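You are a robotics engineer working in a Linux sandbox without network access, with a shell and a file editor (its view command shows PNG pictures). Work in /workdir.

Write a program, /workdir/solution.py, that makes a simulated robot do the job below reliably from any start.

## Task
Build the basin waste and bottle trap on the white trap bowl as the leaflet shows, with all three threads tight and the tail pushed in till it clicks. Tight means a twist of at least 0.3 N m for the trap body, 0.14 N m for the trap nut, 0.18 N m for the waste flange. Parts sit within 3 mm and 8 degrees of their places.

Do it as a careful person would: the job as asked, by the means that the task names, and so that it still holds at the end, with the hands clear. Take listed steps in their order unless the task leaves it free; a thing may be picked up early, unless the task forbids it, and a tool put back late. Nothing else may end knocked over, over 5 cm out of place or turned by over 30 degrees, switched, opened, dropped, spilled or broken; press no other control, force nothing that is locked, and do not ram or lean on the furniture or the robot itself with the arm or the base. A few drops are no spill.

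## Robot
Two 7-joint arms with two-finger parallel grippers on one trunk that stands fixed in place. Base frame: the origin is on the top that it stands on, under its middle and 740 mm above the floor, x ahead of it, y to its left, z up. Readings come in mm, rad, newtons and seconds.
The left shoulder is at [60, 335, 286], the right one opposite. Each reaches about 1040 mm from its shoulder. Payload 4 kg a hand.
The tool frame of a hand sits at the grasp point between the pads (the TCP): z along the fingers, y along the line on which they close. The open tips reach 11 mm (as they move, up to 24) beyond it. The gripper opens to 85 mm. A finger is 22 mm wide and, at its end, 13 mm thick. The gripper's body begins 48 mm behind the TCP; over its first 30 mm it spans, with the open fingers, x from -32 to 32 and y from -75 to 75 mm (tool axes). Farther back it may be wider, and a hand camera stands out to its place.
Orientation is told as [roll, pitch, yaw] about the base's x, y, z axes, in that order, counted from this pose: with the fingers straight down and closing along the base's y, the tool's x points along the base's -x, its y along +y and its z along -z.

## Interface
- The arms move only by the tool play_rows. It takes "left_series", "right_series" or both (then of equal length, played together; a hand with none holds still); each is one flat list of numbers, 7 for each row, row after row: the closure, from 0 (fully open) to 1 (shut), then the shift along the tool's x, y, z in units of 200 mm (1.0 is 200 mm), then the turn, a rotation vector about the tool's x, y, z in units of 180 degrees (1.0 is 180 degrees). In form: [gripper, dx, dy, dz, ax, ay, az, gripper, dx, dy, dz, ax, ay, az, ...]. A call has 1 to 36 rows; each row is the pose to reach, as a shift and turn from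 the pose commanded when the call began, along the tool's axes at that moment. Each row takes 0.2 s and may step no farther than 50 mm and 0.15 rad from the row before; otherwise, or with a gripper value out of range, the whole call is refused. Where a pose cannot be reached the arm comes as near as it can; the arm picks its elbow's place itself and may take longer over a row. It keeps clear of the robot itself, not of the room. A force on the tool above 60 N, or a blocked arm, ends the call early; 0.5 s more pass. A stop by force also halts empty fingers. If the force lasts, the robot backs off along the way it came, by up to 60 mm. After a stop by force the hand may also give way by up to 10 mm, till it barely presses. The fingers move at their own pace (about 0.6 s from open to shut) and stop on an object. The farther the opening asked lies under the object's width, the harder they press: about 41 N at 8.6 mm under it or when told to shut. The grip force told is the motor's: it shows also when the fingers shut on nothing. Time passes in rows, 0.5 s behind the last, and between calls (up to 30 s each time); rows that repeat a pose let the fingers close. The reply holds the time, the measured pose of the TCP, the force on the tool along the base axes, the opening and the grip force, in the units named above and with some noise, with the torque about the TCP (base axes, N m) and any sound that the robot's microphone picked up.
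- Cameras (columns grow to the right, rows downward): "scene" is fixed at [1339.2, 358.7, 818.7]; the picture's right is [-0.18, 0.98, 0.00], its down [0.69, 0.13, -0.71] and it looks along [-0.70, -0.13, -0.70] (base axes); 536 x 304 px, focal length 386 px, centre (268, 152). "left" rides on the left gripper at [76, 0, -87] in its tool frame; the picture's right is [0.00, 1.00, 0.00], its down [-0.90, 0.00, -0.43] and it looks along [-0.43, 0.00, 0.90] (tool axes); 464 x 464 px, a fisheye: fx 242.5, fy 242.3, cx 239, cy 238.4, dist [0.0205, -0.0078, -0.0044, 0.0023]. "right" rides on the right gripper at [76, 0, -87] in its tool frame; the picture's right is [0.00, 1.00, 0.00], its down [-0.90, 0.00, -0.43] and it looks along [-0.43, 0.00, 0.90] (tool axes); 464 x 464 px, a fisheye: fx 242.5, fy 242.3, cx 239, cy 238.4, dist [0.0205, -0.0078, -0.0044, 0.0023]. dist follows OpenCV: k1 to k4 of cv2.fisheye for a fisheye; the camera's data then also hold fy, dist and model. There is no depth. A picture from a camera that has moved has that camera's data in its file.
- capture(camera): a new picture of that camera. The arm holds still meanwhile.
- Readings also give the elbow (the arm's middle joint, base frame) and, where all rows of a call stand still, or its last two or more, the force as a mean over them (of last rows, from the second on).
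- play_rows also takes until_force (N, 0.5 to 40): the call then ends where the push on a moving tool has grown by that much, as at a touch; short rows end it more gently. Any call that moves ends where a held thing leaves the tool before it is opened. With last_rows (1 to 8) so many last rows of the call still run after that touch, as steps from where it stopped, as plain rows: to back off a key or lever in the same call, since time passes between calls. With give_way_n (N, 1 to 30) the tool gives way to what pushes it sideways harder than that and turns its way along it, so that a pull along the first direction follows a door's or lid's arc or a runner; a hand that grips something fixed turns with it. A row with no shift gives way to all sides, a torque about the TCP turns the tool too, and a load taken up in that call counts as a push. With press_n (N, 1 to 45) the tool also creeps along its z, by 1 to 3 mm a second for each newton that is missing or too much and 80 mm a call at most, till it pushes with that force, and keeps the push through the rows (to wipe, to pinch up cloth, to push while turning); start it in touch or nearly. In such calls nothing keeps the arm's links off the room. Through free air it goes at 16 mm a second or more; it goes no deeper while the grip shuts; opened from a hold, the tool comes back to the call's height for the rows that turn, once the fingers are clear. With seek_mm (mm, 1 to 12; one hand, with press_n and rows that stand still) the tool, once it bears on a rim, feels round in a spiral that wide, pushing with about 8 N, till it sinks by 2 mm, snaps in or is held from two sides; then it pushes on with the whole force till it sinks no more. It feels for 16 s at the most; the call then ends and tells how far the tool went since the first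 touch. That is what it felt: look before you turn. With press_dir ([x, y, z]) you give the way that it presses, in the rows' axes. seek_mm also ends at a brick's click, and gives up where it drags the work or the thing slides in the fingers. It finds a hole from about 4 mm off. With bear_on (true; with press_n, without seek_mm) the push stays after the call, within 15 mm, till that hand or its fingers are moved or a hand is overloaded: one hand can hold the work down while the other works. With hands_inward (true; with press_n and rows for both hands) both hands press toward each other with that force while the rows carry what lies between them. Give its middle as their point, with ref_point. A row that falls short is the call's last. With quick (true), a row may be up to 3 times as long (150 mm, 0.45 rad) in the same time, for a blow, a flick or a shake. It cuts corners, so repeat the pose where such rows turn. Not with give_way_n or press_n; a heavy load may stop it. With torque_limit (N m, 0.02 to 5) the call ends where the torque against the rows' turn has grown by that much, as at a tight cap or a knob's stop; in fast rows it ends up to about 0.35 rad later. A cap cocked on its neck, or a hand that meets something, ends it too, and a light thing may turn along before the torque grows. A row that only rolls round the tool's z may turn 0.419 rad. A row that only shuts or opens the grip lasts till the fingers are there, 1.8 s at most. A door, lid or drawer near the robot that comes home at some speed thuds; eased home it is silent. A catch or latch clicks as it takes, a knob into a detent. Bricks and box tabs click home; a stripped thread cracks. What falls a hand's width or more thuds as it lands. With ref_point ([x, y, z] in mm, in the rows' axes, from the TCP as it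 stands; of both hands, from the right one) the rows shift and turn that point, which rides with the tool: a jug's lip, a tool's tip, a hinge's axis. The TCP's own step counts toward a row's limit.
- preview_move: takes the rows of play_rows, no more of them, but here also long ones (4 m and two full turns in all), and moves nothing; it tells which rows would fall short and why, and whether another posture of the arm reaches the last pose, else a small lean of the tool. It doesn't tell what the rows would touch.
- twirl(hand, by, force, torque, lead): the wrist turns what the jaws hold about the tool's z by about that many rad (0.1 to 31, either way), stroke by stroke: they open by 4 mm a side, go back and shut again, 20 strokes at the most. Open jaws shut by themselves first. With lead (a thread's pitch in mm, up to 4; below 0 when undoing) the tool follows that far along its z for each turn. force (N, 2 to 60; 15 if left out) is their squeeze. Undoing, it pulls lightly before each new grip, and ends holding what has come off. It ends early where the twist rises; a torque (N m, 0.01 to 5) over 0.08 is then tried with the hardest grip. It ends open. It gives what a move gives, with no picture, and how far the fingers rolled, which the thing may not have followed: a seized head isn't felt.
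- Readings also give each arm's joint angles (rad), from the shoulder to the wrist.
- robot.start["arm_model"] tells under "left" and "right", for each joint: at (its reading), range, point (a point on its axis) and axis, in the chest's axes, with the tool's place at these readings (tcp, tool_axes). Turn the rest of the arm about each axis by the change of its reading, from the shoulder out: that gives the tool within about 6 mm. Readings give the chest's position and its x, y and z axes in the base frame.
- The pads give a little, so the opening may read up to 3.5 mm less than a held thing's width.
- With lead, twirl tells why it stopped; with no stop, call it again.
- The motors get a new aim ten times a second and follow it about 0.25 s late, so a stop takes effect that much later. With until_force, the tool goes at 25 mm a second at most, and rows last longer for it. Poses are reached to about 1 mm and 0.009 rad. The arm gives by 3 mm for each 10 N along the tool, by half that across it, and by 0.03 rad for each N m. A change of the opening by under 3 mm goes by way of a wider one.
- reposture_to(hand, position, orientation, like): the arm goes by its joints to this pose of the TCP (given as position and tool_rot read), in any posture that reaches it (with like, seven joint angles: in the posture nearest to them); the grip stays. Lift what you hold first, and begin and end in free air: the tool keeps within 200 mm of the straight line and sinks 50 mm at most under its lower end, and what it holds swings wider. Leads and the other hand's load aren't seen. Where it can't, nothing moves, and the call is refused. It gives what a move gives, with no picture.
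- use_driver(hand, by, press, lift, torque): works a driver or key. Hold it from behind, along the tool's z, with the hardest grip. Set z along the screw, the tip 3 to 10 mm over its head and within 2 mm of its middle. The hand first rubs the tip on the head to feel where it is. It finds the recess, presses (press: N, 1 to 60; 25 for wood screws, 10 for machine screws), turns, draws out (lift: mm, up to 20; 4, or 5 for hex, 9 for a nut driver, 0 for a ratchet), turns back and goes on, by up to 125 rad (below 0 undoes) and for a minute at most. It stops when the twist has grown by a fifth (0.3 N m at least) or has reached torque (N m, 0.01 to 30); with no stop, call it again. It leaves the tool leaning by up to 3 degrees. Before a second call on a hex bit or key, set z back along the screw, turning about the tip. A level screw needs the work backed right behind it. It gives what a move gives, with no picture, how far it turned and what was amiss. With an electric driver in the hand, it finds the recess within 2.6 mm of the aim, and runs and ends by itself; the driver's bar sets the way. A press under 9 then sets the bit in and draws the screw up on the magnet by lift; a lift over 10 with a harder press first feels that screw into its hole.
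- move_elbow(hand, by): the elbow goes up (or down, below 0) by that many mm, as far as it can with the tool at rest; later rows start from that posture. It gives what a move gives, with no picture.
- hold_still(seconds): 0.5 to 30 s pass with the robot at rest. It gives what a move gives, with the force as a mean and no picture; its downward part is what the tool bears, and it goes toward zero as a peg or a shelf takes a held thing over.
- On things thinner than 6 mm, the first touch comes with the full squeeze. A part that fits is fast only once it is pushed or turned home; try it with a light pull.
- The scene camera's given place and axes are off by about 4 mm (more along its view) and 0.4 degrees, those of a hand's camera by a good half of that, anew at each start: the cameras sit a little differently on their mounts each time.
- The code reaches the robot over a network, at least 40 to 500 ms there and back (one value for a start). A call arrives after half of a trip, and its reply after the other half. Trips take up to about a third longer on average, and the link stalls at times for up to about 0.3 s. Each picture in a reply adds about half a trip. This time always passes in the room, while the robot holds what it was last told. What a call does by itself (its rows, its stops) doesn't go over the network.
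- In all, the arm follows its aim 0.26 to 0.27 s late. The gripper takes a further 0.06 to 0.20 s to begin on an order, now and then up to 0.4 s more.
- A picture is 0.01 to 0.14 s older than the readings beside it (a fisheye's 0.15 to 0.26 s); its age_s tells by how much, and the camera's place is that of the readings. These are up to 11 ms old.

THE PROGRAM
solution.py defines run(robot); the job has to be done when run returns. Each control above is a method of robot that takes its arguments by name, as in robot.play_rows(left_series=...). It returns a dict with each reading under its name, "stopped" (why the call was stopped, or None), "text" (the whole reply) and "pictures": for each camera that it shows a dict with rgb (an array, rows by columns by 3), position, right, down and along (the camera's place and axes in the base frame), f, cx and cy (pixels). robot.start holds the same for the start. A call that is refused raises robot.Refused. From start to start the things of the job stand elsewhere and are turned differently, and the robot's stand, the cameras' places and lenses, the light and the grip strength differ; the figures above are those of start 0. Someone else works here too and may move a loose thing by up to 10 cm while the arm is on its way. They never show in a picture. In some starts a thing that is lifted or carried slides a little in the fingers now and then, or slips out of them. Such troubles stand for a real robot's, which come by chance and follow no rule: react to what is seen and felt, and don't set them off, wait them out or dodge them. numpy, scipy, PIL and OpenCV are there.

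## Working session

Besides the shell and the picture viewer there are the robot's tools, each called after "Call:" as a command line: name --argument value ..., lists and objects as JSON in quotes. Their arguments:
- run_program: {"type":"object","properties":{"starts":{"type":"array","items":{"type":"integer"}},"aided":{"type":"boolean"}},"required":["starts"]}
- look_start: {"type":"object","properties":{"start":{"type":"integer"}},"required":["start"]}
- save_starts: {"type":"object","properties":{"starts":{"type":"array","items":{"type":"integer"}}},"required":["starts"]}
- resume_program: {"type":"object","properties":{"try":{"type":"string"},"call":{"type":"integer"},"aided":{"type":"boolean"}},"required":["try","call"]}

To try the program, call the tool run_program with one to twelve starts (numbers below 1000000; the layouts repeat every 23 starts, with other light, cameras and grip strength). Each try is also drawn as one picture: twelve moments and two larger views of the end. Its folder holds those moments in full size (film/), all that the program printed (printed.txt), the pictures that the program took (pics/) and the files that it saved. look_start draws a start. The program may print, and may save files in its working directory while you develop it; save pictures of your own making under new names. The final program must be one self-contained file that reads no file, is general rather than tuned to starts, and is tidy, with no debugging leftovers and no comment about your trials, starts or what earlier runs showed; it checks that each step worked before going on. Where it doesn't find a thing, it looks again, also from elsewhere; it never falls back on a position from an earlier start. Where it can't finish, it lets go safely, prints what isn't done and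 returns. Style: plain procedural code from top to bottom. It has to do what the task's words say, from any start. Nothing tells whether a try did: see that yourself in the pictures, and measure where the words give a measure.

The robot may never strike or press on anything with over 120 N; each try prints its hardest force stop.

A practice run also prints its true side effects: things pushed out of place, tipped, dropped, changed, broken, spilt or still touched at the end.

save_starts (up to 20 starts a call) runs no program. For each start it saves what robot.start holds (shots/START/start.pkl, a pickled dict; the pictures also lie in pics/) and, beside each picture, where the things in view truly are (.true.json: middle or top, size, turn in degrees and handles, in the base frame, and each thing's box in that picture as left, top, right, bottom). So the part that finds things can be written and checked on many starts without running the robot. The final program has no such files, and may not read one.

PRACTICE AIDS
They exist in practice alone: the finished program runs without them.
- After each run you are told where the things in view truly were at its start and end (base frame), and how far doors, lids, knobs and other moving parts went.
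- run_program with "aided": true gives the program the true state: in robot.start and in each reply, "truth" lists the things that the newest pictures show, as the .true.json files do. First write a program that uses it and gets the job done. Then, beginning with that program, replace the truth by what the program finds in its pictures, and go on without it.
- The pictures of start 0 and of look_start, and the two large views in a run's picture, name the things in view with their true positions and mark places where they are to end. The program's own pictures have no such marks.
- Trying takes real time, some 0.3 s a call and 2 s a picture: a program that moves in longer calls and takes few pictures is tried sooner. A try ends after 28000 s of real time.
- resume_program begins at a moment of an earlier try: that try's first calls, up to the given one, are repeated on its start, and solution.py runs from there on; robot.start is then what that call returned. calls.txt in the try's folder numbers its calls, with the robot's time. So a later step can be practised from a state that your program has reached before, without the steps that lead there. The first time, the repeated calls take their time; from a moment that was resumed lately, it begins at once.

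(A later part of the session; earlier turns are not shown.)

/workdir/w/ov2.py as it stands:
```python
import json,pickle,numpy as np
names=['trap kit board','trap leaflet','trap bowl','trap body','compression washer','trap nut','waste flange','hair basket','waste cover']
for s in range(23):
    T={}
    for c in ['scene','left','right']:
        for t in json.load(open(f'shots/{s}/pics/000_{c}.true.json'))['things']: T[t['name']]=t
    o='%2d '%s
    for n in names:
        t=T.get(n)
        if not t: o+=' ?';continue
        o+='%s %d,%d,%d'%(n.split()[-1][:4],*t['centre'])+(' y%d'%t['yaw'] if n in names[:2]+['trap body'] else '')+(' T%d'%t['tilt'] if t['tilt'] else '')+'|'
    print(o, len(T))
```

```bash
cd /workdir && cat w/aid.py w/aid0.py w/aid0t.py; cat w/t15.py w/t19.py; cat runs/017_start6/log.txt | cut -c1-260 | head -120
```

```text
V=[(430,340,250,135,0),(600,440,250,135,0),(730,540,230,135,.35),(760,540,230,215,.45),(640,380,230,225,.1),(640,260,230,300,0),(460,230,230,225,0),(420,70,230,225,0),(380,130,230,135,0)]
N='tube seal body washer nut tail gasket flange basket cover bowl'.split()
def still(): play('left',[pose()]*1)
def run(robot):
    dinit(robot); p=pose()[0]
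    travel([([p[0],p[1],max(p[2],330)],None),([480,330,330],None)]); p=np.array([480,330,300.]); R=tool(np.radians(135)); reposture('left',p,R,left_posture(p,R)); say('rep')
    for k,(x,y,z,yaw,t) in enumerate(V):
        az=np.arctan2(y-335,x-60); R=tool(np.radians(yaw),UP*np.cos(t)-heading(az)*np.sin(t))
        move([x,y,z],R); still(); say('v'); snap('left','sv%d'%k)
    T=dict(S['T']); sg=1
    for n in sorted(N,key=lambda n:T[n]['centre'][0]+T[n]['centre'][1]):
        c=np.array(T[n]['centre'],float); az=np.arctan2(c[1]-335,c[0]-60); h=max(T[n]['foot_top_z'][1]+60,135)-c[2]
        for k,dy in enumerate((-1.0*sg,1.0*sg)):
            for t in np.arange(0,.7,.1):
                back=UP*np.cos(t)-heading(az)*np.sin(t); R=tool(az+np.pi+dy,back); p=c+back*h/back[2]
                if left_posture(p,R) is not None: break
            else: R=tool(az+np.pi+dy); p=c+UP*(h+30)
            q=pose()[0]; H=max(q[2],p[2],150)
            travel([(p,R)] if k else [([q[0],q[1],H],None),([p[0],p[1],H],R),(p,R)]); still(); say(n); snap('left',n+str(k))
        sg=-sg
B=np.array([410.,30,0]); YB=np.radians(170)
def apick(n,tipz,w,yaw,back=UP,tag=None):
    c=np.array(S['T'][n]['centre'],float)-(n=='body')*11*heading(np.radians(S['T'][n]['yaw'])); R=tool(yaw,back); g=(np.array([c[0],c[1],tipz]) if tag is None else c+back*tipz)+back*tip_reach(w)
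    p=pose()[0]; S['closure']['left']=1-min(85,w+22)/85.3
    H=max(p[2],170)
    travel([([p[0],p[1],H],None),([*(g+back*70)[:2],H],R),(g+back*70,R)]); snap('left',n+'_pre')
    move(g+back*15,R); settle(g+back*15,R); move(g,R,pace=5,until_force=10); say(n+' down')
    jaws(0); say(n+' shut'); snap('left',n+'_shut')
    shift(UP*25,pace=8); say(n+' lifted'); snap('left',n+'_held')
    return g
def stage0():
    move([520,330,330]); p=np.array([600,380,300.]); R=tool(np.pi); reposture('left',p,R,left_posture(p,R))
    c=np.array(S['T']['bowl']['centre']); az=np.arctan2(c[1]-335,c[0]-60)
    for t in np.arange(0,0.9,0.05):
        back=UP*np.cos(t)-heading(az)*np.sin(t); R=tool(np.pi+az,back)
        if left_posture(c+UP*70,R) is not None and left_posture(c,R) is not None: break
    print('tilt',t)
    g=apick('bowl',25,55,np.pi+az,back)
    off=g-[c[0],c[1],0]; Q=turn(UP*(np.radians(-41)-az)); R2=Q@R
    travel([(g+UP*100,R),([650,400,200],R),(B+Q@off+UP*150,R2),(B+Q@off+UP*8,R2)]); move(B+Q@off-UP*3,R2,pace=2,until_force=4); say('bowl down')
    jaws(85); shift(-R2[:,2]*90); tru('bowl')

def stage1():
    tru('bowl'); move(B+[-20,90,260],tool(np.radians(200)))
    Rr=side(np.radians(128),np.radians(13)); g=np.array(S['T']['bowl']['centre'],float)*[1,1,0]+UP*27-heading(np.radians(128))*7
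    p=g-Rr[:,2]*90+UP*110
    q=inverse('right',p,Rr,[0.03,1.34,-0.28,1.49,2.16,-1.27,-0.43]); print(q)
    reposture('right',p,Rr,q); say('right rep','right')
    move(g-Rr[:,2]*70+UP*10,Rr,'right'); move(g-Rr[:,2]*70,Rr,'right',pace=5,until_force=10);say('right low','right'); snap('right','r_pre')
    move(g,Rr,'right',pace=5,until_force=10); say('right in','right')
    jaws(0,'right'); say('right shut','right'); snap('right','r_hold'); tru('bowl')
    for k,(d,y) in enumerate([([0,0,130],170),([0,0,130],260)]):
        move(B+d,tool(np.radians(y))); say('over'); snap('left','bowl_over%d'%k)
def axis(): return np.array(S['T']['bowl']['centre'],float)*[1,1,0]
def aplace(n,z0,z1,force=5,H=200,yaw=None,off=0):
    R=tool(YB if yaw is None else yaw); p=pose()[0]; A=axis()+off; H=max(H,z0+20)
    travel([([p[0],p[1],H],None),(A+UP*H,R),(A+UP*z0,R)]); settle(A+UP*z0,R); say(n+' above'); snap('left',n+'_above'); snap('right',n+'_aboveR')
    move(A+UP*z1,R,pace=2,until_force=force); say(n+' in'); snap('right',n+'_inR'); tru(n,'bowl')
def seek(n,f=10,mm=3):
    play('left',[pose()]*3,press_n=f,seek_mm=mm); say(n+' seek'); tru(n)
def let(n,w,up=50):
    jaws(w); shift(UP*up,pace=15); tru(n,'bowl'); snap('left',n+'_done'); snap('right',n+'_doneR')

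def tw(n,by,**kw):
    call('twirl',hand='left',by=by,**kw); say(n+' twirl'); print('       R',S['now']['right_force'],S['now']['right_wrist_torque']); tru(n,'bowl')
B=np.array([410.,30,0]); YB=np.radians(265)
def apick(n,tipz,w,yaw,back=UP,tag=None):
    c=np.array(S['T'][n]['centre'],float)-(n=='body')*11*heading(np.radians(S['T'][n]['yaw'])); R=tool(yaw,back); g=np.array([c[0],c[1],tipz])+back*tip_reach(w)
    p=pose()[0]; S['closure']['left']=1-min(85,w+22)/85.3
    H=max(p[2],170)
    travel([([p[0],p[1],H],None),([*(g+back*70)[:2],H],R),(g+back*70,R)]); snap('left',n+'_pre')
    move(g+back*15,R); settle(g+back*15,R); move(g,R,pace=5,until_force=10); say(n+' down')
    jaws(0); say(n+' shut'); snap('left',n+'_shut')
    shift(UP*25,pace=8); say(n+' lifted'); snap('left',n+'_held')
    return g
def stage0():
    move([520,330,330]); p=np.array([600,380,300.]); R=tool(np.pi); reposture('left',p,R,left_posture(p,R))
    c=np.array(S['T']['bowl']['centre']); az=np.arctan2(c[1]-335,c[0]-60)
    for t in np.arange(0,0.9,0.05):
        back=UP*np.cos(t)-heading(az)*np.sin(t); R=tool(np.pi+az,back)
        if left_posture(c+UP*70,R) is not None and left_posture(c,R) is not None: break
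    print('tilt',t)
    g=apick('bowl',25,55,np.pi+az,back)
    off=g-[c[0],c[1],0]; Q=turn(UP*(np.radians(-41)-az)); R2=Q@R
    travel([(g+UP*100,R),([650,400,200],R),(B+Q@off+UP*150,R2),(B+Q@off+UP*8,R2)]); move(B+Q@off-UP*3,R2,pace=2,until_force=4); say('bowl down')
    jaws(85); shift(-R2[:,2]*90); tru('bowl')

def stage1():
    tru('bowl'); move(B+[-20,90,260],tool(YB))
    Rr=side(np.radians(100),np.radians(13)); g=np.array(S['T']['bowl']['centre'],float)*[1,1,0]+UP*27-heading(np.radians(100))*7
    p=g-Rr[:,2]*90+UP*110
    q=inverse('right',p,Rr,[0,1.3,-0.3,1.6,2.0,-1.1,-0.3]); print(q)
    reposture('right',p,Rr,q); say('right rep','right')
    move(g-Rr[:,2]*70+UP*10,Rr,'right'); move(g-Rr[:,2]*70,Rr,'right',pace=5,until_force=10);say('right low','right'); snap('right','r_pre')
    move(g-Rr[:,2]*14,Rr,'right',pace=5,until_force=10); say('right in','right')
    for d in (12,9,6,3,0):
        move(g-Rr[:,2]*d,Rr,'right',pace=2); play('right',[pose('right')]*4); say('right in %d'%d,'right'); print(S['now']['right_joint angles'])
    move(B+[-40,60,200],tool(np.radians(180))); move(B+[-100,-50,110],tool(np.radians(20),unit([-.5,0,1]))); snap('left','r_side'); move(B+[-60,20,200],tool(np.radians(120)))
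    jaws(0,'right'); say('right shut','right'); snap('right','r_hold'); tru('bowl')
    for k,(d,y) in enumerate([([0,0,130],265)]):
        move(B+d,tool(np.radians(y))); say('over'); snap('left','bowl_over%d'%k)
def axis(): return np.array(S['T']['bowl']['centre'],float)*[1,1,0]
def aplace(n,z0,z1,force=5,H=200,yaw=None,off=0):
    R=tool(YB if yaw is None else yaw); p=pose()[0]; A=axis()+off; H=max(H,z0+20)
    travel([([p[0],p[1],H],None),(A+UP*H,R),(A+UP*z0,R)]); settle(A+UP*z0,R); say(n+' above'); snap('left',n+'_above'); snap('right',n+'_aboveR')
    move(A+UP*z1,R,pace=2,until_force=force); say(n+' in'); snap('right',n+'_inR'); tru(n,'bowl')
def seek(n,f=10,mm=3):
    play('left',[pose()]*3,press_n=f,seek_mm=mm); say(n+' seek'); tru(n)
def let(n,w,up=50):
    jaws(w); shift(UP*up,pace=15); tru(n,'bowl'); snap('left',n+'_done'); snap('right',n+'_doneR')

def tw(n,by,**kw):
    call('twirl',hand='left',by=by,**kw); say(n+' twirl'); print('       R',S['now']['right_force'],S['now']['right_wrist_torque']); tru(n,'bowl')
exec(open('w/dv.py').read())
_lp=likely_places; CNT={}
def likely_places(n,*a):
    P=_lp(n,*a); CNT[n]=len(P); return P
for s in map(int,sys.argv[1:]):
    d=glob.glob(f'runs/01[68]_start{s}')[0]; sv=[load(f'{d}/sv{k}.pkl') for k in range(9)]
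    set_mount(np.zeros(6)); find_furniture(sv); T=truth(s); S['things']={}; DEBUG.clear(); t=time.time()
    search(NAMES,sv); out=[]
    for n in NAMES:
        c=np.array(T[n]['centre'])
        def err(f,R): return np.linalg.norm((middle(n,f,R)+(n=='body')*11*R[:,0]-c)[:2])
        fal=max([g[1] for g in DEBUG if g[2]==n and err(*g[3:])>15]+[0])
        if n not in S['things']: out.append(f'{n} MISSING {max([g[1] for g in DEBUG if g[2]==n and err(*g[3:])<15]+[0]):.2f}'); continue
        f,R=S['things'][n]; e=err(f,R); tl=np.degrees(np.arccos(np.clip(R[2,2],-1,1)))
        out.append(f"{n[:3]} {max(g[1] for g in DEBUG if g[3] is f):.2f}/{fal:.2f}"+(f' e{e:.0f}!' if e>3 else '')+(f" T{tl:.0f}:{T[n]['tilt']}" if abs(tl)>2 or T[n]['tilt'] else ''))
    print(s,'%.0fs'%(time.time()-t),CNT['nut'],'|'.join(out),flush=True)
    pickle.dump({k:S[k] for k in('board','leaflet','edge','table','mount','green','things')},open(f'/tmp/furn{s}.pkl','wb'))
exec(open('w/dv.py').read())
S['stack']={}; S['held']=None; S['closure']={'left':0,'right':0}
for s in map(int,sys.argv[1:]):
    d=glob.glob(f'runs/01[68]_start{s}')[0]; sv=[load(f'{d}/sv{k}.pkl') for k in range(9)]; S['now']=dict(sv[-1]['now'])
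    S.update(pickle.load(open(f'/tmp/furn{s}.pkl','rb'))); set_mount(np.zeros(6)); find_furniture(sv); S['stack']={}; out=[]; t=time.time()
    miss=[n for n in NAMES if n not in S['things']]
    if miss: search(miss,sv)
    W=work_spots(); out.append(f'spot {W[0][:2].round() if W else None}')
    for n in NAMES:
        g=best_grasp(n)
        if g is None: out.append(n+' NONE'); S['things'].pop(n); continue
        p,R,w=g; f,A=S['things'][n]; pitch=np.degrees(np.arccos(np.clip(-R[:,2]@A[:,2],-1,1))); room=clearance(p,R,arm_boxes(w+SPARE),obstacles(n))
        sv_=side_view(n,yaw_of(R)); o=''
        if pitch>1 or room<10 or sv_ is None or R[2,2]>-.99 or abs(roll_for(p,R))>2: o=f'{n} p{pitch:.0f} l{np.degrees(np.arccos(-R[2,2])):.0f} room{room:.0f} j{roll_for(p,R):.1f} w{w:.0f}'+' noside'*(sv_ is None)
        S['things'].pop(n)
        if pitch>1 or n=='bowl':
            S['held']=(n,(f-p)@R,R.T@A); S['now']['left_width']=w; S['now']['left_position']=p
            L=landing(W if n=='bowl' else free_spots()); S['held']=None
            o+=' ->none' if L is None else f' ->{L[0].round()} t{np.degrees(tilt_of(L[1]@R.T@A)):.0f}'
        if o: out.append(o)
        S['stack'][n]=(W[0]+UP*PARTS[n]['seat'],np.eye(3))
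        if n=='bowl':
            p,R=holding_pose(W[0]); S['now']['right_position']=p; S['now']['right_tool_rot']=Rotation.from_matrix(R@TOOL_DOWN).as_euler('xyz'); S['now']['right_width']=56
    print(s,'%.0fs'%(time.time()-t),' | '.join(out),flush=True)
  14.4 fast [620.7, 380.0, 230.2] [-0.001, -0.004, -3.14] F [0.3, -0.4, 0.3] M [0.0, 0.0, 0.01] w 85.4 0.0 
  15.5   hold [620.5, 379.8, 229.8] [-0.001, -0.002, -3.14] F [0.1, -0.2, 0.0] M [0.03, 0.01, 0.02] w 85.4 0.1 
  16.7   hold [620.5, 379.8, 229.9] [-0.001, -0.002, -3.14] F [-0.6, 0.5, -0.8] M [0.01, 0.01, 0.03] w 85.4 0.1 
  17.8   hold [620.5, 379.8, 229.9] [-0.001, -0.002, -3.14] F [0.1, 0.0, 0.7] M [0.01, -0.02, 0.05] w 85.4 0.1 
  18.9   hold [620.5, 379.8, 229.9] [-0.001, -0.002, -3.14] F [-0.3, -0.6, -0.3] M [-0.02, 0.01, -0.01] w 85.4 0.1 
pick bowl tilt 0.0 yaw 3.013722735029793
  25.7 bowl down [690.4, 253.6, 44.4] [0.007, -0.004, 3.016] F [-0.4, 1.8, -0.4] M [-0.03, 0.03, -0.05] w 77.3 0.1 
  27.5 bowl shut [689.9, 253.2, 44.8] [0.005, 0.0, 3.02] F [-0.6, 0.2, -0.7] M [0.02, -0.02, -0.01] w 55.7 39.4 
  29.2 bowl lifted [690.4, 253.3, 70.0] [0.005, 0.0, 3.02] F [0.8, -0.4, -0.2] M [-0.01, 0.01, 0.04] w 55.7 39.3 
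     TRUE bowl [690.0, 253.0, 55.0] yaw -146.0 tilt 0 [25.0, 85.0]
  36.7 bowl down [409.4, 30.7, 44.9] [0.005, -0.002, 2.433] F [0.0, 0.7, 0.9] M [-0.03, 0.0, 0.0] w 55.7 39.8 stopped in row 6 (left hand): touch
     TRUE bowl [409.0, 31.0, 30.0] yaw -179.0 tilt 0 [0.0, 60.0]
  53.1 right rep [467.4, -43.7, 157.5] [0.012, 1.342, -0.897] F [0.5, -0.1, -0.1] M [0.01, -0.02, -0.01] w 85.3 0.1 
  55.5 right low [455.0, -29.0, 43.4] [-0.012, 1.346, -0.922] F [0.4, -0.7, -0.6] M [0.0, 0.0, -0.01] w 85.3 0.0 
  59.4 right in [413.0, 25.0, 27.2] [0.016, 1.34, -0.885] F [0.1, -0.3, -0.2] M [0.01, 0.04, -0.01] w 85.3 0.1 
  61.2 right shut [413.2, 24.9, 27.2] [0.016, 1.34, -0.885] F [-0.2, 0.0, 0.3] M [-0.01, 0.0, -0.02] w 55.6 39.5 
     TRUE bowl [408.0, 31.0, 30.0] yaw -179.0 tilt 0 [0.0, 60.0]
  63.3 over [408.5, 28.9, 129.4] [0.004, -0.002, 2.969] F [-0.9, 0.0, -0.2] M [-0.01, -0.04, 0.03] w 84.4 0.0 
  66.5 over [411.4, 30.4, 130.9] [0.003, 0.002, -1.743] F [0.5, -0.9, 0.4] M [0.02, -0.03, 0.0] w 84.7 0.0 
pick seal tilt 0.0 yaw 2.888446739700381
  77.0 seal down [519.7, 216.3, 44.9] [0.0, 0.002, 2.884] F [0.1, -0.1, 0.5] M [-0.01, 0.01, 0.01] w 76.3 0.1 
  78.8 seal shut [520.0, 215.0, 45.6] [0.004, -0.004, 2.888] F [0.0, -1.7, 2.7] M [-0.11, 0.06, -0.02] w 55.6 40.0 
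  80.5 seal lifted [519.7, 215.8, 69.9] [0.0, -0.004, 2.89] F [-0.4, -0.8, -0.2] M [-0.01, -0.01, 0.0] w 55.6 40.1 
     TRUE seal [520.0, 216.0, 51.0] yaw 45.0 tilt 2 [47.0, 54.0]
  87.5 seal above [408.5, 31.1, 86.9] [0.001, -0.007, 2.967] F [0.1, 0.7, -0.5] M [0.0, 0.01, 0.0] w 55.6 39.9 
  90.8 seal in z=47.5 [407.8, 30.6, 67.9] [0.002, 0.002, 2.966] F [0.8, 0.3, 1.9] M [-0.07, 0.01, -0.01] w 55.6 40.2 
     TRUE seal [408.0, 31.0, 49.0] yaw 49.0 tilt 2 [46.0, 52.0]
     TRUE bowl [408.0, 31.0, 30.0] yaw -179.0 tilt 0 [0.0, 60.0]
     TRUE seal [408.0, 31.0, 48.0] yaw 49.0 tilt 0 [46.0, 50.0]
     TRUE bowl [408.0, 31.0, 30.0] yaw -179.0 tilt 0 [0.0, 60.0]
pick tube tilt 0.0 yaw 3.087049105876483
 103.8 tube down [408.4, 316.2, 115.4] [0.005, 0.0, 3.091] F [0.0, 0.2, 0.1] M [0.04, 0.01, -0.01] w 50.3 0.0 
 105.1 tube shut [408.3, 316.2, 115.3] [0.005, 0.0, 3.087] F [-0.3, -0.3, -0.2] M [-0.03, 0.01, -0.03] w 28.6 39.8 
 106.7 tube lifted [408.1, 316.1, 140.2] [0.005, 0.0, 3.087] F [-0.9, 0.6, -0.1] M [0.02, -0.02, -0.03] w 28.6 39.7 
     TRUE tube [408.0, 316.0, 94.0] yaw 45.0 tilt 0 [49.0, 139.0]
 110.6 tube above [408.1, 31.2, 157.7] [0.004, 0.0, 2.967] F [0.0, 1.0, -0.7] M [-0.01, -0.04, 0.02] w 28.6 39.6 
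 118.7 tube in z=4.0 [408.1, 30.8, 95.7] [-0.005, 0.0, 2.967] F [0.2, 0.2, 0.3] M [0.01, -0.02, -0.01] w 28.6 39.8 stopped in row 33 (left hand): touch
     TRUE tube [408.0, 31.0, 49.0] yaw 38.0 tilt 0 [4.0, 94.0]
     TRUE bowl [408.0, 31.0, 30.0] yaw -179.0 tilt 0 [0.0, 60.0]
     TRUE tube [408.0, 31.0, 49.0] yaw 38.0 tilt 0 [4.0, 94.0]
     TRUE bowl [408.0, 31.0, 30.0] yaw -179.0 tilt 0 [0.0, 60.0]
pick body tilt 0.0 yaw 3.422896932657252
 130.2 body down [678.9, 513.8, 86.2] [0.003, -0.005, -2.855] F [-1.1, 1.2, 0.6] M [0.0, 0.02, -0.01] w 64.6 0.1 
 132.0 body shut [678.9, 513.5, 86.3] [0.005, -0.005, -2.855] F [0.3, 0.9, -0.1] M [0.01, 0.01, -0.01] w 43.2 40.0 
 133.7 body lifted [678.9, 513.6, 111.8] [0.005, -0.004, -2.855] F [-0.3, -0.6, -1.0] M [-0.01, 0.02, 0.02] w 43.2 39.5 
     TRUE body [687.0, 521.0, 64.0] yaw 41.0 tilt 0 [25.0, 103.0]
 138.8 body above [408.0, 30.8, 186.1] [0.0, -0.003, -1.747] F [0.4, 0.3, -0.1] M [-0.03, 0.01, -0.02] w 43.2 39.8 
 145.1 body in z=56.2 [408.3, 30.4, 142.3] [0.001, 0.002, -1.747] F [0.4, 0.3, -0.2] M [-0.16, -0.05, 0.05] w 43.2 39.4 stopped in row 26 (left hand): touch
     TRUE body [405.0, 41.0, 95.0] yaw 105.0 tilt 0 [56.0, 134.0]
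     TRUE bowl [408.0, 31.0, 30.0] yaw -179.0 tilt 0 [0.0, 60.0]
 212.8 body twirl [408.1, 31.1, 137.3] [-0.006, -0.012, -0.874] F [0.8, -0.5, 0.0] M [0.0, -0.03, 0.01] w 64.7 0.0 fingers rolled: 17.977|strokes: 6
       R [-0.4, 0.5, 0.9] [-0.04, 0.01, -0.02]
 236.7 body twirl [408.8, 31.6, 137.5] [0.016, 0.014, 2.309] F [-0.1, 0.3, -0.6] M [0.0, 0.03, -0.01] w 64.7 0.3 fingers rolled: 0.716|strokes: 2|stopped: the twist at the wrist rose to the torque asked for
       R [-0.5, -0.4, 0.1] [-0.03, -0.02, 0.01]
     TRUE body [407.0, 42.0, 89.0] yaw 98.0 tilt 0 [50.0, 128.0]
     TRUE bowl [408.0, 31.0, 30.0] yaw -179.0 tilt 0 [0.0, 60.0]
     TRUE body [407.0, 42.0, 89.0] yaw 98.0 tilt 0 [50.0, 128.0]
 238.7 body regrip [408.5, 31.2, 137.6] [0.016, 0.015, 2.309] F [0.7, -0.1, -0.4] M [0.24, -0.12, 0.01] w 43.5 39.4 
   turn 2.299 0.29 -0.27 [-0.5, 0.6, 0.0] None
   turn 2.288 0.55 -0.51 [0.2, 0.0, 0.5] None
     TRUE body [407.0, 42.0, 89.0] yaw 98.0 tilt 0 [50.0, 128.0]
joints [ 0.5   0.46 -0.28  1.62  0.12  1.07  0.06]
 246.4 comfort [408.8, 31.4, 207.9] [0.0, -0.002, 2.424] F [0.4, 0.8, -0.7] M [0.0, 0.01, -0.01] w 62.7 0.0 
pick washer tilt 0.0 yaw 3.695785868526576
 256.6 washer down [506.9, 429.6, 38.7] [0.002, -0.002, -2.583] F [-0.2, -0.1, 1.2] M [0.02, -0.03, 0.0] w 60.2 0.1 
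 258.4 washer shut [506.9, 428.6, 38.8] [0.0, -0.002, -2.583] F [0.3, 0.5, -0.4] M [0.02, -0.02, -0.02] w 38.8 39.0 
 260.1 washer lifted [507.4, 429.3, 64.3] [0.0, -0.002, -2.583] F [0.4, -0.5, -1.0] M [-0.02, -0.03, -0.01] w 38.8 39.2 
     TRUE washer [507.0, 429.0, 45.0] yaw -142.0 tilt 2 [40.0, 51.0]
 267.8 washer above [408.5, 30.6, 158.7] [0.002, -0.007, 2.962] F [-0.5, -0.5, 0.3] M [0.01, 0.04, 0.0] w 38.8 39.8 
 270.3 washer in z=125.5 [408.3, 30.4, 150.7] [0.0, 0.003, 2.969] F [0.4, 0.1, 0.0] M [0.03, -0.04, 0.02] w 38.8 39.6 stopped in row 7 (left hand): touch
     TRUE washer [408.0, 30.0, 132.0] yaw 176.0 tilt 2 [127.0, 137.0]
     TRUE bowl [408.0, 31.0, 30.0] yaw -179.0 tilt 0 [0.0, 60.0]
     TRUE washer [408.0, 31.0, 129.0] yaw 175.0 tilt 0 [125.0, 134.0]
     TRUE bowl [408.0, 31.0, 30.0] yaw -179.0 tilt 0 [0.0, 60.0]
pick nut tilt 0.0 yaw 2.37565356331265
 283.1 nut down [540.8, 121.4, 26.9] [0.0, -0.005, 2.375] F [0.6, 0.3, 1.1] M [-0.02, 0.0, 0.0] w 74.2 0.1 
 284.9 nut shut [540.4, 121.5, 26.9] [-0.001, -0.005, 2.375] F [1.0, -0.2, -0.5] M [-0.03, -0.02, -0.01] w 52.1 39.7 
 286.6 nut lifted [541.2, 122.1, 51.6] [-0.001, -0.005, 2.375] F [-0.1, -0.1, 0.2] M [0.0, -0.02, -0.03] w 52.1 39.8 
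     TRUE nut [541.0, 122.0, 35.0] yaw -108.0 tilt 0 [24.0, 46.0]
 295.5 nut above [408.4, 31.2, 164.4] [0.0, -0.002, -1.745] F [-0.3, -0.1, -0.2] M [0.01, -0.01, 0.01] w 52.1 38.9 
 298.8 nut in z=123.2 [408.4, 30.9, 149.8] [0.0, -0.002, -1.745] F [1.2, -0.3, 0.5] M [-0.03, 0.07, 0.01] w 52.1 39.7 stopped in row 11 (left hand): touch
     TRUE nut [408.0, 31.0, 134.0] yaw 16.0 tilt 0 [123.0, 144.0]
     TRUE bowl [408.0, 31.0, 30.0] yaw -179.0 tilt 0 [0.0, 60.0]
 364.3 nut twirl [408.8, 30.6, 145.1] [-0.011, -0.003, -0.867] F [-0.3, 0.5, 0.3] M [0.02, 0.02, 0.01] w 65.4 0.0 fingers rolled: 17.977|strokes: 6
       R [-0.5, 0.8, -0.4] [-0.03, 0.03, -0.01]
 387.3 nut twirl [408.7, 30.8, 145.3] [0.01, -0.009, 2.574] F [0.1, -0.6, 0.3] M [0.03, -0.03, 0.02] w 66.1 0.1 fingers rolled: 0.541|strokes: 2|stopped: the twist at the wrist rose to the torque asked for
       R [-0.3, 0.6, 0.0] [0.04, 0.05, 0.03]
     TRUE nut [408.0, 31.0, 128.0] yaw 22.0 tilt 0 [117.0, 138.0]
     TRUE bowl [408.0, 31.0, 30.0] yaw -179.0 tilt 0 [0.0, 60.0]
     TRUE body [407.0, 42.0, 89.0] yaw 98.0 tilt 0 [50.0, 128.0]
 389.1 nut regrip [408.7, 30.8, 145.5] [0.01, -0.009, 2.574] F [-0.8, 0.3, -0.1] M [0.0, -0.05, 0.03] w 53.1 39.6 
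   turn 2.56 0.2 -0.24 [-0.6, 0.9, 1.6] None
   turn 2.539 0.14 -0.15 [1.4, -1.5, -0.3] None
   turn 2.515 0.21 -0.27 [-1.3, 1.0, 2.8] None
     TRUE nut [408.0, 31.0, 128.0] yaw 19.0 tilt 0 [117.0, 138.0]
joints [ 0.59  0.45 -0.15  1.59  0.06  1.11 -0.14]
 398.4 comfort [409.4, 30.4, 215.2] [0.002, 0.0, 2.428] F [-0.3, -0.1, 0.2] M [-0.01, 0.03, 0.01] w 72.2 0.0 
     TRUE washer [408.0, 31.0, 129.0] yaw 175.0 tilt 0 [125.0, 134.0]
pick tail tilt 0.0 yaw 3.422705604405581
 405.6 tail down [576.1, 483.7, 113.1] [0.002, -0.002, -2.857] F [-0.2, -0.2, 0.1] M [0.01, -0.04, 0.0] w 73.9 0.1 
 407.3 tail shut [575.9, 483.7, 113.0] [-0.007, 0.0, -2.861] F [0.5, -0.3, 0.1] M [-0.01, 0.03, -0.01] w 52.1 39.8 
 409.0 tail lifted [575.5, 483.5, 138.7] [-0.007, 0.001, -2.861] F [-0.2, 0.5, -0.6] M [-0.02, 0.02, 0.0] w 52.1 39.3 
     TRUE tail [576.0, 484.0, 90.0] yaw 45.0 tilt 0 [49.0, 130.0]
 417.0 tail above [408.6, 31.1, 234.1] [0.005, 0.004, 2.973] F [0.2, 0.6, -0.1] M [0.0, 0.0, -0.04] w 52.1 39.3 
 420.0 tail in z=131.2 [408.4, 30.9, 220.8] [0.005, 0.004, 2.973] F [-0.3, -0.7, -0.1] M [-0.01, 0.06, 0.0] w 52.1 39.7 stopped in row 9 (left hand): touch
     TRUE tail [409.0, 30.0, 172.0] yaw 19.0 tilt 1 [132.0, 213.0]
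     TRUE bowl [408.0, 31.0, 30.0] yaw -179.0 tilt 0 [0.0, 60.0]
 423.8 push [408.2, 31.3, 195.4] [0.005, 0.004, 2.973] F [-0.7, 0.2, 0.0] M [0.03, 0.01, 0.04] w 52.1 40.0 
     TRUE tail [409.0, 31.0, 147.0] yaw 19.0 tilt 1 [106.0, 188.0]
 426.5 push [408.5, 30.8, 187.0] [-0.003, 0.005, 2.971] F [-0.3, -0.4, -0.2] M [-0.01, -0.03, -0.01] w 52.1 39.7 heard: snap|stopped in row 9 (left hand): touch
     TRUE tail [409.0, 31.0, 138.0] yaw 20.0 tilt 0 [98.0, 179.0]
 428.4 push [409.0, 30.8, 187.0] [0.0, 0.002, 2.97] F [-0.1, -0.6, 0.3] M [-0.03, -0.04, 0.01] w 52.1 39.5 stopped in row 5 (left hand): touch
     TRUE tail [409.0, 31.0, 139.0] yaw 20.0 tilt 0 [98.0, 179.0]
     TRUE tail [409.0, 31.0, 138.0] yaw 20.0 tilt 0 [98.0, 179.0]
     TRUE bowl [409.0, 31.0, 30.0] yaw -179.0 tilt 0 [0.0, 60.0]
pick gasket tilt 0.0 yaw 3.141592653589793
 442.2 gasket down [638.2, 335.1, 45.6] [0.0, -0.002, -3.14] F [-0.1, 0.2, -0.9] M [0.01, 0.0, 0.0] w 74.9 0.0 
 444.0 gasket shut [638.3, 335.1, 45.5] [0.0, 0.0, -3.14] F [-0.7, 0.0, 0.1] M [0.01, 0.01, 0.03] w 52.9 39.6 
 445.7 gasket lifted [638.1, 334.9, 69.8] [0.0, 0.0, -3.14] F [0.5, -0.9, -0.8] M [0.01, 0.0, 0.02] w 52.9 39.6 
     TRUE gasket [639.0, 335.0, 52.0] yaw 45.0 tilt 0 [49.0, 55.0]
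```

```bash
cd /workdir && cat solution.py | tail -60 | cut -c1-220; ls runs; python3 w/ov2.py | cut -c1-250
```

```text
    travel([([p[0],p[1],H],None),([*(g+back*70)[:2],H],R),(g+back*70,R)]); snap('left',n+'_pre')
    move(g+back*15,R); settle(g+back*15,R); move(g,R,pace=5,until_force=10); say(n+' down')
    jaws(0); say(n+' shut'); snap('left',n+'_shut')
    shift(UP*25,pace=8); say(n+' lifted'); snap('left',n+'_held')
    return g
def stage0():
    move([520,330,330]); p=np.array([600,380,300.]); R=tool(np.pi); reposture('left',p,R,left_posture(p,R))
    c=np.array(S['T']['bowl']['centre']); az=np.arctan2(c[1]-335,c[0]-60)
    for t in np.arange(0,0.9,0.05):
        back=UP*np.cos(t)-heading(az)*np.sin(t); R=tool(np.pi+az,back)
        if left_posture(c+UP*70,R) is not None and left_posture(c,R) is not None: break
    print('tilt',t)
    g=apick('bowl',25,55,np.pi+az,back)
    off=g-[c[0],c[1],0]; Q=turn(UP*(np.radians(-41)-az)); R2=Q@R
    travel([(g+UP*100,R),([650,400,200],R),(B+Q@off+UP*150,R2),(B+Q@off+UP*8,R2)]); move(B+Q@off-UP*3,R2,pace=2,until_force=4); say('bowl down')
    jaws(85); shift(-R2[:,2]*90); tru('bowl')

def stage1():
    tru('bowl'); move(B+[-20,90,260],tool(np.radians(200)))
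    Rr=side(np.radians(128),np.radians(13)); g=np.array(S['T']['bowl']['centre'],float)*[1,1,0]+UP*27-heading(np.radians(128))*7
    p=g-Rr[:,2]*90+UP*110
    q=inverse('right',p,Rr,[0.03,1.34,-0.28,1.49,2.16,-1.27,-0.43]); print(q)
    reposture('right',p,Rr,q); say('right rep','right')
    move(g-Rr[:,2]*70+UP*10,Rr,'right'); move(g-Rr[:,2]*70,Rr,'right',pace=5,until_force=10);say('right low','right'); snap('right','r_pre')
    move(g,Rr,'right',pace=5,until_force=10); say('right in','right')
    jaws(0,'right'); say('right shut','right'); snap('right','r_hold'); tru('bowl')
    for k,(d,y) in enumerate([([0,0,130],170),([0,0,130],260)]):
        move(B+d,tool(np.radians(y))); say('over'); snap('left','bowl_over%d'%k)
def axis(): return np.array(S['T']['bowl']['centre'],float)*[1,1,0]
def aplace(n,z0,z1,force=5,H=200,yaw=None,off=0):
    R=tool(YB if yaw is None else yaw); p=pose()[0]; A=axis()+off; H=max(H,z0+20)
    travel([([p[0],p[1],H],None),(A+UP*H,R),(A+UP*z0,R)]); settle(A+UP*z0,R); say(n+' above'); snap('left',n+'_above'); snap('right',n+'_aboveR')
    move(A+UP*z1,R,pace=2,until_force=force); say(n+' in'); snap('right',n+'_inR'); tru(n,'bowl')
def seek(n,f=10,mm=3):
    play('left',[pose()]*3,press_n=f,seek_mm=mm); say(n+' seek'); tru(n)
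def let(n,w,up=50):
    jaws(w); shift(UP*up,pace=15); tru(n,'bowl'); snap('left',n+'_done'); snap('right',n+'_doneR')

def tw(n,by,**kw):
    call('twirl',hand='left',by=by,**kw); say(n+' twirl'); print('       R',S['now']['right_force'],S['now']['right_wrist_torque']); tru(n,'bowl')
V=[(430,340,250,135,0),(600,440,250,135,0),(730,540,230,135,.35),(760,540,230,215,.45),(640,380,230,225,.1),(640,260,230,300,0),(460,230,230,225,0),(420,70,230,225,0),(380,130,230,135,0)]
N='tube seal body washer nut tail gasket flange basket cover bowl'.split()
def still(): play('left',[pose()]*1)
def run(robot):
    dinit(robot); p=pose()[0]
    travel([([p[0],p[1],max(p[2],330)],None),([480,330,330],None)]); p=np.array([480,330,300.]); R=tool(np.radians(135)); reposture('left',p,R,left_posture(p,R)); say('rep')
    for k,(x,y,z,yaw,t) in enumerate(V):
        az=np.arctan2(y-335,x-60); R=tool(np.radians(yaw),UP*np.cos(t)-heading(az)*np.sin(t))
        move([x,y,z],R); still(); say('v'); snap('left','sv%d'%k)
    T=dict(S['T']); sg=1
    for n in sorted(N,key=lambda n:T[n]['centre'][0]+T[n]['centre'][1]):
        c=np.array(T[n]['centre'],float); az=np.arctan2(c[1]-335,c[0]-60); h=max(T[n]['foot_top_z'][1]+60,135)-c[2]
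        for k,dy in enumerate((-1.0*sg,1.0*sg)):
            for t in np.arange(0,.7,.1):
                back=UP*np.cos(t)-heading(az)*np.sin(t); R=tool(az+np.pi+dy,back); p=c+back*h/back[2]
                if left_posture(p,R) is not None: break
            else: R=tool(az+np.pi+dy); p=c+UP*(h+30)
            q=pose()[0]; H=max(q[2],p[2],150)
            travel([(p,R)] if k else [([q[0],q[1],H],None),([p[0],p[1],H],R),(p,R)]); still(); say(n); snap('left',n+str(k))
        sg=-sg
002_start1
004_start0
005_start0
006_start0
007_start0
008_start0
009_start0
010_start4
011_start0
012_start0
013_start0
014_start0
015_start0
016_start23
016_start24
016_start25
016_start26
016_start27
016_start28
016_start29
016_start30
016_start31
016_start32
016_start33
016_start34
017_start6
017_start7
017_start8
017_start9
018_start35
018_start36
018_start37
018_start38
018_start39
018_start40
018_start41
018_start42
018_start43
018_start44
018_start45
018_start46
 0 boar 550,356,16 y45|leaf 452,630,133 y42|bowl 863,496,30|body 685,270,39 y60|wash 528,160,13 T31|nut 437,251,25|flan 675,511,9|bask 726,603,21|cove 500,404,27| 13
 1 boar 550,356,16 y45|leaf 474,625,133 y42|bowl 870,527,30|body 644,541,45 y-57 T16|wash 486,165,12 T25|nut 645,212,11|flan 477,392,23|bask 736,588,21|cove 463,280,27| 13
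 2 boar 550,356,16 y45|leaf 480,648,133 y48|bowl 878,479,30|body 478,386,53 y45|wash 352,336,13 T29|nut 415,213,11|flan 540,337,26|bask 611,218,21|cove 724,453,13| 13
 3 boar 550,356,16 y45|leaf 477,681,133 y53|bowl 703,592,30|body 459,152,39 y-29|wash 762,496,5|nut 693,252,11|flan 346,342,10 T6|bask 804,575,21|cove 622,551,13| 13
 4 boar 550,356,16 y45|leaf 542,686,133 y46|bowl 836,551,30|body 499,390,53 y-115|wash 610,191,5|nut 574,281,25|flan 389,240,9|bask 684,278,21|cove 726,368,27| 13
 5 boar 550,356,16 y45|leaf 421,609,133 y42|bowl 774,480,30|body 470,154,39 y118|wash 493,462,19|nut 345,293,18 T17|flan 489,296,23|bask 741,304,21|cove 438,395,27| 13
 6 boar 550,356,16 y45|leaf 413,552,133 y43|bowl 690,254,30|body 687,521,39 y41|wash 506,428,19|nut 541,122,11|flan 399,187,9|bask 789,392,21|cove 497,345,27| 13
 7 boar 550,366,16 y44|leaf 488,651,133 y44|bowl 805,610,30|body 479,398,53 y44|wash 680,504,5|nut 369,247,11|flan 552,159,9|bask 755,446,21|cove 717,308,13| 13
 8 boar 550,356,16 y45|leaf 465,654,133 y45|bowl 658,573,30|body 542,113,39 y-40|wash 422,384,19|nut 355,255,11|flan 767,331,9|bask 798,461,21|cove 501,451,27| 13
 9 boar 550,356,16 y45|leaf 505,734,133 y42|bowl 767,472,30|body 507,428,53 y-77|wash 328,317,5|nut 596,168,11|flan 706,597,9|bask 427,201,21|cove 755,337,13| 13
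10 boar 550,356,16 y45|leaf 485,634,133 y44|bowl 706,272,30|body 518,404,53 y167|wash 701,483,5|nut 349,375,11|flan 743,407,18 T43|bask 685,564,21|cove 336,269,13| 13
11 boar 545,346,16 y44|leaf 501,711,133 y49|bowl 821,517,30|body 474,378,53 y44|wash 460,136,5|nut 707,441,19 T20|flan 542,290,24 T5|bask 782,388,21|cove 638,581,13| 13
12 boar 550,356,16 y45|leaf 542,687,133 y45|bowl 708,600,30|body 478,386,53 y45|wash 664,507,5|nut 360,269,11|flan 618,180,9|bask 736,425,21|cove 818,572,13| 13
13 boar 550,356,16 y45|leaf 415,603,133 y43|bowl 804,672,30|body 488,408,53 y-132|wash 699,457,13 T29|nut 364,247,11|flan 640,219,9|bask 493,142,21|cove 769,328,13| 13
14 boar 544,370,16 y43|leaf 480,706,133 y41|bowl 819,504,30|body 465,142,39 y-73|wash 455,282,19|nut 390,241,11|flan 513,393,24 T4|bask 721,518,21|cove 715,315,13| 13
15 boar 541,358,16 y47|leaf 501,726,133 y49|bowl 700,583,30|body 754,462,26 y-40 T94|wash 644,244,5|nut 457,379,25|flan 785,532,9|bask 693,282,21|cove 541,142,13| 13
16 boar 585,391,16 y45|leaf 486,712,133 y48|bowl 821,598,30|body 536,456,53 y-137|wash 729,609,5|nut 496,211,18 T16|flan 369,401,9|bask 451,250,21|cove 594,194,13| 13
17 boar 550,356,16 y45|leaf 419,607,133 y37|bowl 726,601,30|body 325,156,25 y-76 T93|wash 661,516,5|nut 521,388,25|flan 574,284,23|bask 830,504,21|cove 684,282,13| 13
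18  ?leaf 486,648,133 y45|bowl 806,550,30|body 697,574,39 y-101|wash 558,155,5|nut 758,357,18 T17|flan 320,335,9|bask 625,202,21|cove 739,446,13| 12
19 boar 550,356,16 y45|leaf 421,648,133 y48|bowl 730,517,30|body 694,270,39 y-48|wash 661,590,5|nut 326,364,11|flan 540,337,26|bask 579,177,21|cove 742,329,13| 13
20 boar 550,356,16 y45|leaf 482,672,133 y45|bowl 709,539,30|body 503,430,53 y22|wash 360,240,5|nut 583,281,25|flan 722,405,23|bask 734,299,21|cove 754,622,13| 13
21 boar 550,356,16 y45|leaf 444,611,133 y39|bowl 826,482,30|body 326,302,39 y147|wash 631,249,12 T25|nut 746,305,11|flan 549,130,9|bask 776,430,16 T82|cove 658,528,13| 13
22 boar 550,356,16 y45|leaf 472,685,133 y51|bowl 857,512,30|body 707,495,39 y60|wash 620,201,5|nut 427,168,11|flan 348,368,9|bask 687,260,21|cove 741,394,27| 13
```

```bash
cd /workdir && cat runs/017_start6/log.txt | cut -c1-260 | tail -n +121; ls runs/017_start6 runs/017_start6/pics | head -80; cat runs/017_start6/printed.txt | tail -20 | cut -c1-300
```

```text
 453.4 gasket above [408.5, 30.8, 205.3] [0.005, -0.002, 2.962] F [-0.3, 0.9, -0.5] M [0.03, -0.04, -0.02] w 52.9 39.9 
 456.3 gasket in z=173.9 [409.0, 30.8, 194.6] [0.003, -0.002, 2.969] F [-0.3, -0.4, 0.2] M [0.02, 0.04, 0.01] w 52.9 39.7 stopped in row 7 (left hand): touch
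     TRUE gasket [409.0, 31.0, 177.0] yaw 35.0 tilt 0 [174.0, 180.0]
     TRUE bowl [409.0, 31.0, 30.0] yaw -179.0 tilt 0 [0.0, 60.0]
     TRUE gasket [409.0, 31.0, 177.0] yaw 35.0 tilt 0 [174.0, 179.0]
     TRUE bowl [409.0, 31.0, 30.0] yaw -179.0 tilt 0 [0.0, 60.0]
pick flange tilt 0.0 yaw 3.4280879064436296
 469.2 flange down [398.3, 187.3, 28.8] [0.005, -0.002, -2.85] F [0.3, 0.6, -0.9] M [-0.02, -0.01, 0.0] w 80.2 0.0 
 470.9 flange shut [398.5, 187.4, 29.2] [0.002, 0.002, -2.85] F [-0.3, -0.2, -0.2] M [0.01, -0.03, 0.01] w 58.9 40.2 
 472.6 flange lifted [398.7, 187.9, 54.7] [0.002, 0.0, -2.85] F [-0.6, 0.4, -0.2] M [-0.03, 0.0, -0.03] w 58.9 39.7 
     TRUE flange [399.0, 188.0, 35.0] yaw 92.0 tilt 1 [25.0, 44.0]
 479.1 flange above [408.7, 30.9, 214.8] [-0.002, -0.002, 2.974] F [0.0, -0.5, -0.2] M [0.0, -0.01, -0.01] w 58.9 39.4 
 482.1 flange in z=172.6 [409.1, 31.0, 202.0] [0.005, 0.0, 2.964] F [-0.7, 0.2, 0.0] M [0.01, -0.01, 0.01] w 58.9 39.5 stopped in row 10 (left hand): touch
     TRUE flange [410.0, 31.0, 182.0] yaw 65.0 tilt 0 [172.0, 191.0]
     TRUE bowl [409.0, 31.0, 30.0] yaw -179.0 tilt 0 [0.0, 60.0]
 546.8 flange twirl [408.5, 32.0, 199.8] [-0.017, -0.01, -1.22] F [-0.3, -0.1, 0.7] M [-0.04, -0.03, -0.05] w 73.0 0.1 fingers rolled: 16.755|strokes: 6
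       R [-0.4, 0.3, 0.0] [0.05, -0.11, 0.03]
 572.3 flange twirl [410.1, 32.1, 200.5] [-0.003, 0.012, 0.621] F [0.1, -0.3, -0.2] M [0.01, 0.01, 0.01] w 72.7 0.1 fingers rolled: 2.077|strokes: 3|stopped: the twist at the wrist rose to the torque asked for
       R [-0.8, 0.1, 0.3] [0.02, 0.01, 0.07]
     TRUE flange [409.0, 31.0, 177.0] yaw 45.0 tilt 0 [168.0, 186.0]
     TRUE bowl [409.0, 31.0, 30.0] yaw -179.0 tilt 0 [0.0, 60.0]
     TRUE body [408.0, 42.0, 89.0] yaw 94.0 tilt 0 [50.0, 128.0]
     TRUE tail [409.0, 31.0, 138.0] yaw 15.0 tilt 0 [98.0, 179.0]
 574.3 flange regrip [410.1, 32.1, 200.7] [-0.003, 0.012, 0.621] F [-0.4, 0.0, 0.3] M [-0.01, 0.0, 0.02] w 58.9 39.4 
   turn 0.611 0.47 -0.42 [0.0, 0.9, 0.4] None
     TRUE flange [409.0, 31.0, 177.0] yaw 45.0 tilt 0 [168.0, 186.0]
joints [ 0.24  0.48 -0.7   1.47  0.3   1.3   1.57]
 584.5 comfort [409.9, 32.5, 271.3] [0.002, 0.002, 2.431] F [-0.2, 0.0, -0.1] M [-0.02, 0.02, 0.02] w 78.1 0.1 
     TRUE gasket [409.0, 31.0, 177.0] yaw 31.0 tilt 0 [174.0, 179.0]
     TRUE tail [409.0, 31.0, 138.0] yaw 15.0 tilt 0 [98.0, 179.0]
pick basket tilt 0.1 yaw 3.219623197435948
 596.5 basket down [786.4, 392.2, 53.4] [0.007, 0.105, -3.061] F [-0.7, -0.3, 1.0] M [0.01, 0.02, 0.01] w 30.1 0.1 
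 597.7 basket shut [786.4, 392.3, 52.1] [0.007, 0.105, -3.061] F [-0.7, 0.4, -0.2] M [0.0, 0.01, 0.03] w 8.8 40.0 
 599.4 basket lifted [786.5, 392.1, 77.6] [0.005, 0.105, -3.062] F [-0.4, 0.3, -0.8] M [-0.02, -0.02, -0.03] w 8.8 40.6 
     TRUE basket [789.0, 392.0, 46.0] yaw 65.0 tilt 0 [25.0, 67.0]
 609.5 basket above [406.7, 31.3, 243.7] [-0.005, 0.106, 2.967] F [-0.2, 0.1, -0.7] M [0.01, 0.01, 0.0] w 8.8 39.7 
 613.9 basket in z=166.2 [406.1, 31.5, 218.2] [-0.002, 0.098, 2.967] F [-0.2, -0.9, 0.5] M [-0.01, 0.03, 0.02] w 8.8 39.9 stopped in row 16 (left hand): touch
     TRUE basket [409.0, 31.0, 187.0] yaw 51.0 tilt 0 [166.0, 208.0]
     TRUE bowl [409.0, 31.0, 30.0] yaw -179.0 tilt 0 [0.0, 60.0]
     TRUE basket [409.0, 31.0, 187.0] yaw 51.0 tilt 0 [166.0, 208.0]
     TRUE bowl [409.0, 31.0, 30.0] yaw -179.0 tilt 0 [0.0, 60.0]
pick cover tilt 0.0 yaw 3.1644719557962167
 628.0 cover down [496.5, 344.9, 49.6] [0.0, -0.002, -3.117] F [0.8, 0.1, 0.0] M [0.01, -0.04, 0.02] w 68.4 0.1 
 629.5 cover shut [496.4, 344.8, 49.8] [0.0, 0.0, -3.117] F [0.2, -0.1, 1.0] M [0.0, 0.07, 0.0] w 46.8 39.9 
 631.2 cover lifted [496.8, 345.0, 75.4] [0.0, 0.0, -3.117] F [0.0, 0.5, -0.9] M [0.01, -0.02, 0.02] w 46.8 39.3 
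     TRUE cover [497.0, 345.0, 52.0] yaw 119.0 tilt 1 [39.0, 65.0]
 638.7 cover above [409.1, 30.8, 249.5] [-0.009, -0.006, 2.973] F [0.2, -0.8, -0.2] M [-0.02, 0.01, 0.02] w 46.8 39.3 
 642.5 cover in z=193.2 [409.5, 30.5, 228.8] [-0.002, 0.003, 2.964] F [-1.0, 0.3, 0.9] M [0.0, 0.04, -0.01] w 46.8 39.1 stopped in row 14 (left hand): touch
     TRUE cover [410.0, 30.0, 206.0] yaw 108.0 tilt 1 [193.0, 219.0]
     TRUE bowl [409.0, 31.0, 30.0] yaw -179.0 tilt 0 [0.0, 60.0]
     TRUE cover [410.0, 30.0, 206.0] yaw 108.0 tilt 0 [193.0, 219.0]
     TRUE bowl [409.0, 31.0, 30.0] yaw -179.0 tilt 0 [0.0, 60.0]
     TRUE bowl [409.0, 31.0, 30.0] yaw -179.0 tilt 0 [0.0, 60.0]
     TRUE seal [408.0, 30.0, 48.0] yaw 49.0 tilt 0 [46.0, 50.0]
     TRUE tube [408.0, 31.0, 49.0] yaw 38.0 tilt 0 [4.0, 94.0]
     TRUE body [408.0, 42.0, 89.0] yaw 94.0 tilt 0 [50.0, 128.0]
     TRUE washer [409.0, 30.0, 130.0] yaw 175.0 tilt 0 [125.0, 134.0]
     TRUE nut [409.0, 31.0, 128.0] yaw 15.0 tilt 0 [117.0, 138.0]
     TRUE tail [409.0, 31.0, 138.0] yaw 15.0 tilt 0 [98.0, 179.0]
     TRUE gasket [409.0, 31.0, 177.0] yaw 31.0 tilt 0 [174.0, 179.0]
     TRUE flange [409.0, 31.0, 177.0] yaw 45.0 tilt 0 [168.0, 186.0]
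     TRUE basket [409.0, 30.0, 187.0] yaw 52.0 tilt 0 [166.0, 208.0]
     TRUE cover [410.0, 30.0, 206.0] yaw 108.0 tilt 0 [193.0, 219.0]
runs/017_start6:
basket_above.pkl
basket_aboveR.pkl
basket_done.pkl
basket_doneR.pkl
basket_held.pkl
basket_inR.pkl
basket_pre.pkl
basket_shut.pkl
body_above.pkl
body_aboveR.pkl
body_done.pkl
body_done2.pkl
body_doneR.pkl
body_held.pkl
body_inR.pkl
body_pre.pkl
body_shut.pkl
bowl_held.pkl
bowl_over0.pkl
bowl_over1.pkl
bowl_pre.pkl
bowl_shut.pkl
calls.txt
cover_above.pkl
cover_aboveR.pkl
cover_done.pkl
cover_doneR.pkl
cover_held.pkl
cover_inR.pkl
cover_pre.pkl
cover_shut.pkl
endR.pkl
film
film.png
flange_above.pkl
flange_aboveR.pkl
flange_done.pkl
flange_done2.pkl
flange_doneR.pkl
flange_held.pkl
flange_inR.pkl
flange_pre.pkl
flange_shut.pkl
gasket_above.pkl
gasket_aboveR.pkl
gasket_done.pkl
gasket_doneR.pkl
gasket_held.pkl
gasket_inR.pkl
gasket_pre.pkl
gasket_shut.pkl
log.txt
nut_above.pkl
nut_aboveR.pkl
nut_done.pkl
nut_done2.pkl
nut_doneR.pkl
nut_held.pkl
nut_inR.pkl
nut_pre.pkl
nut_shut.pkl
pics
printed.txt
r_hold.pkl
r_pre.pkl
seal_above.pkl
seal_aboveR.pkl
seal_done.pkl
seal_doneR.pkl
seal_held.pkl
seal_inR.pkl
seal_pre.pkl
seal_shut.pkl
solution.py
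tail_above.pkl
tail_aboveR.pkl
tail_done.pkl
tail_doneR.pkl
tail_held.pkl
[-0.04  1.17 -0.24  1.25  2.32 -1.65 -0.7 ]
```

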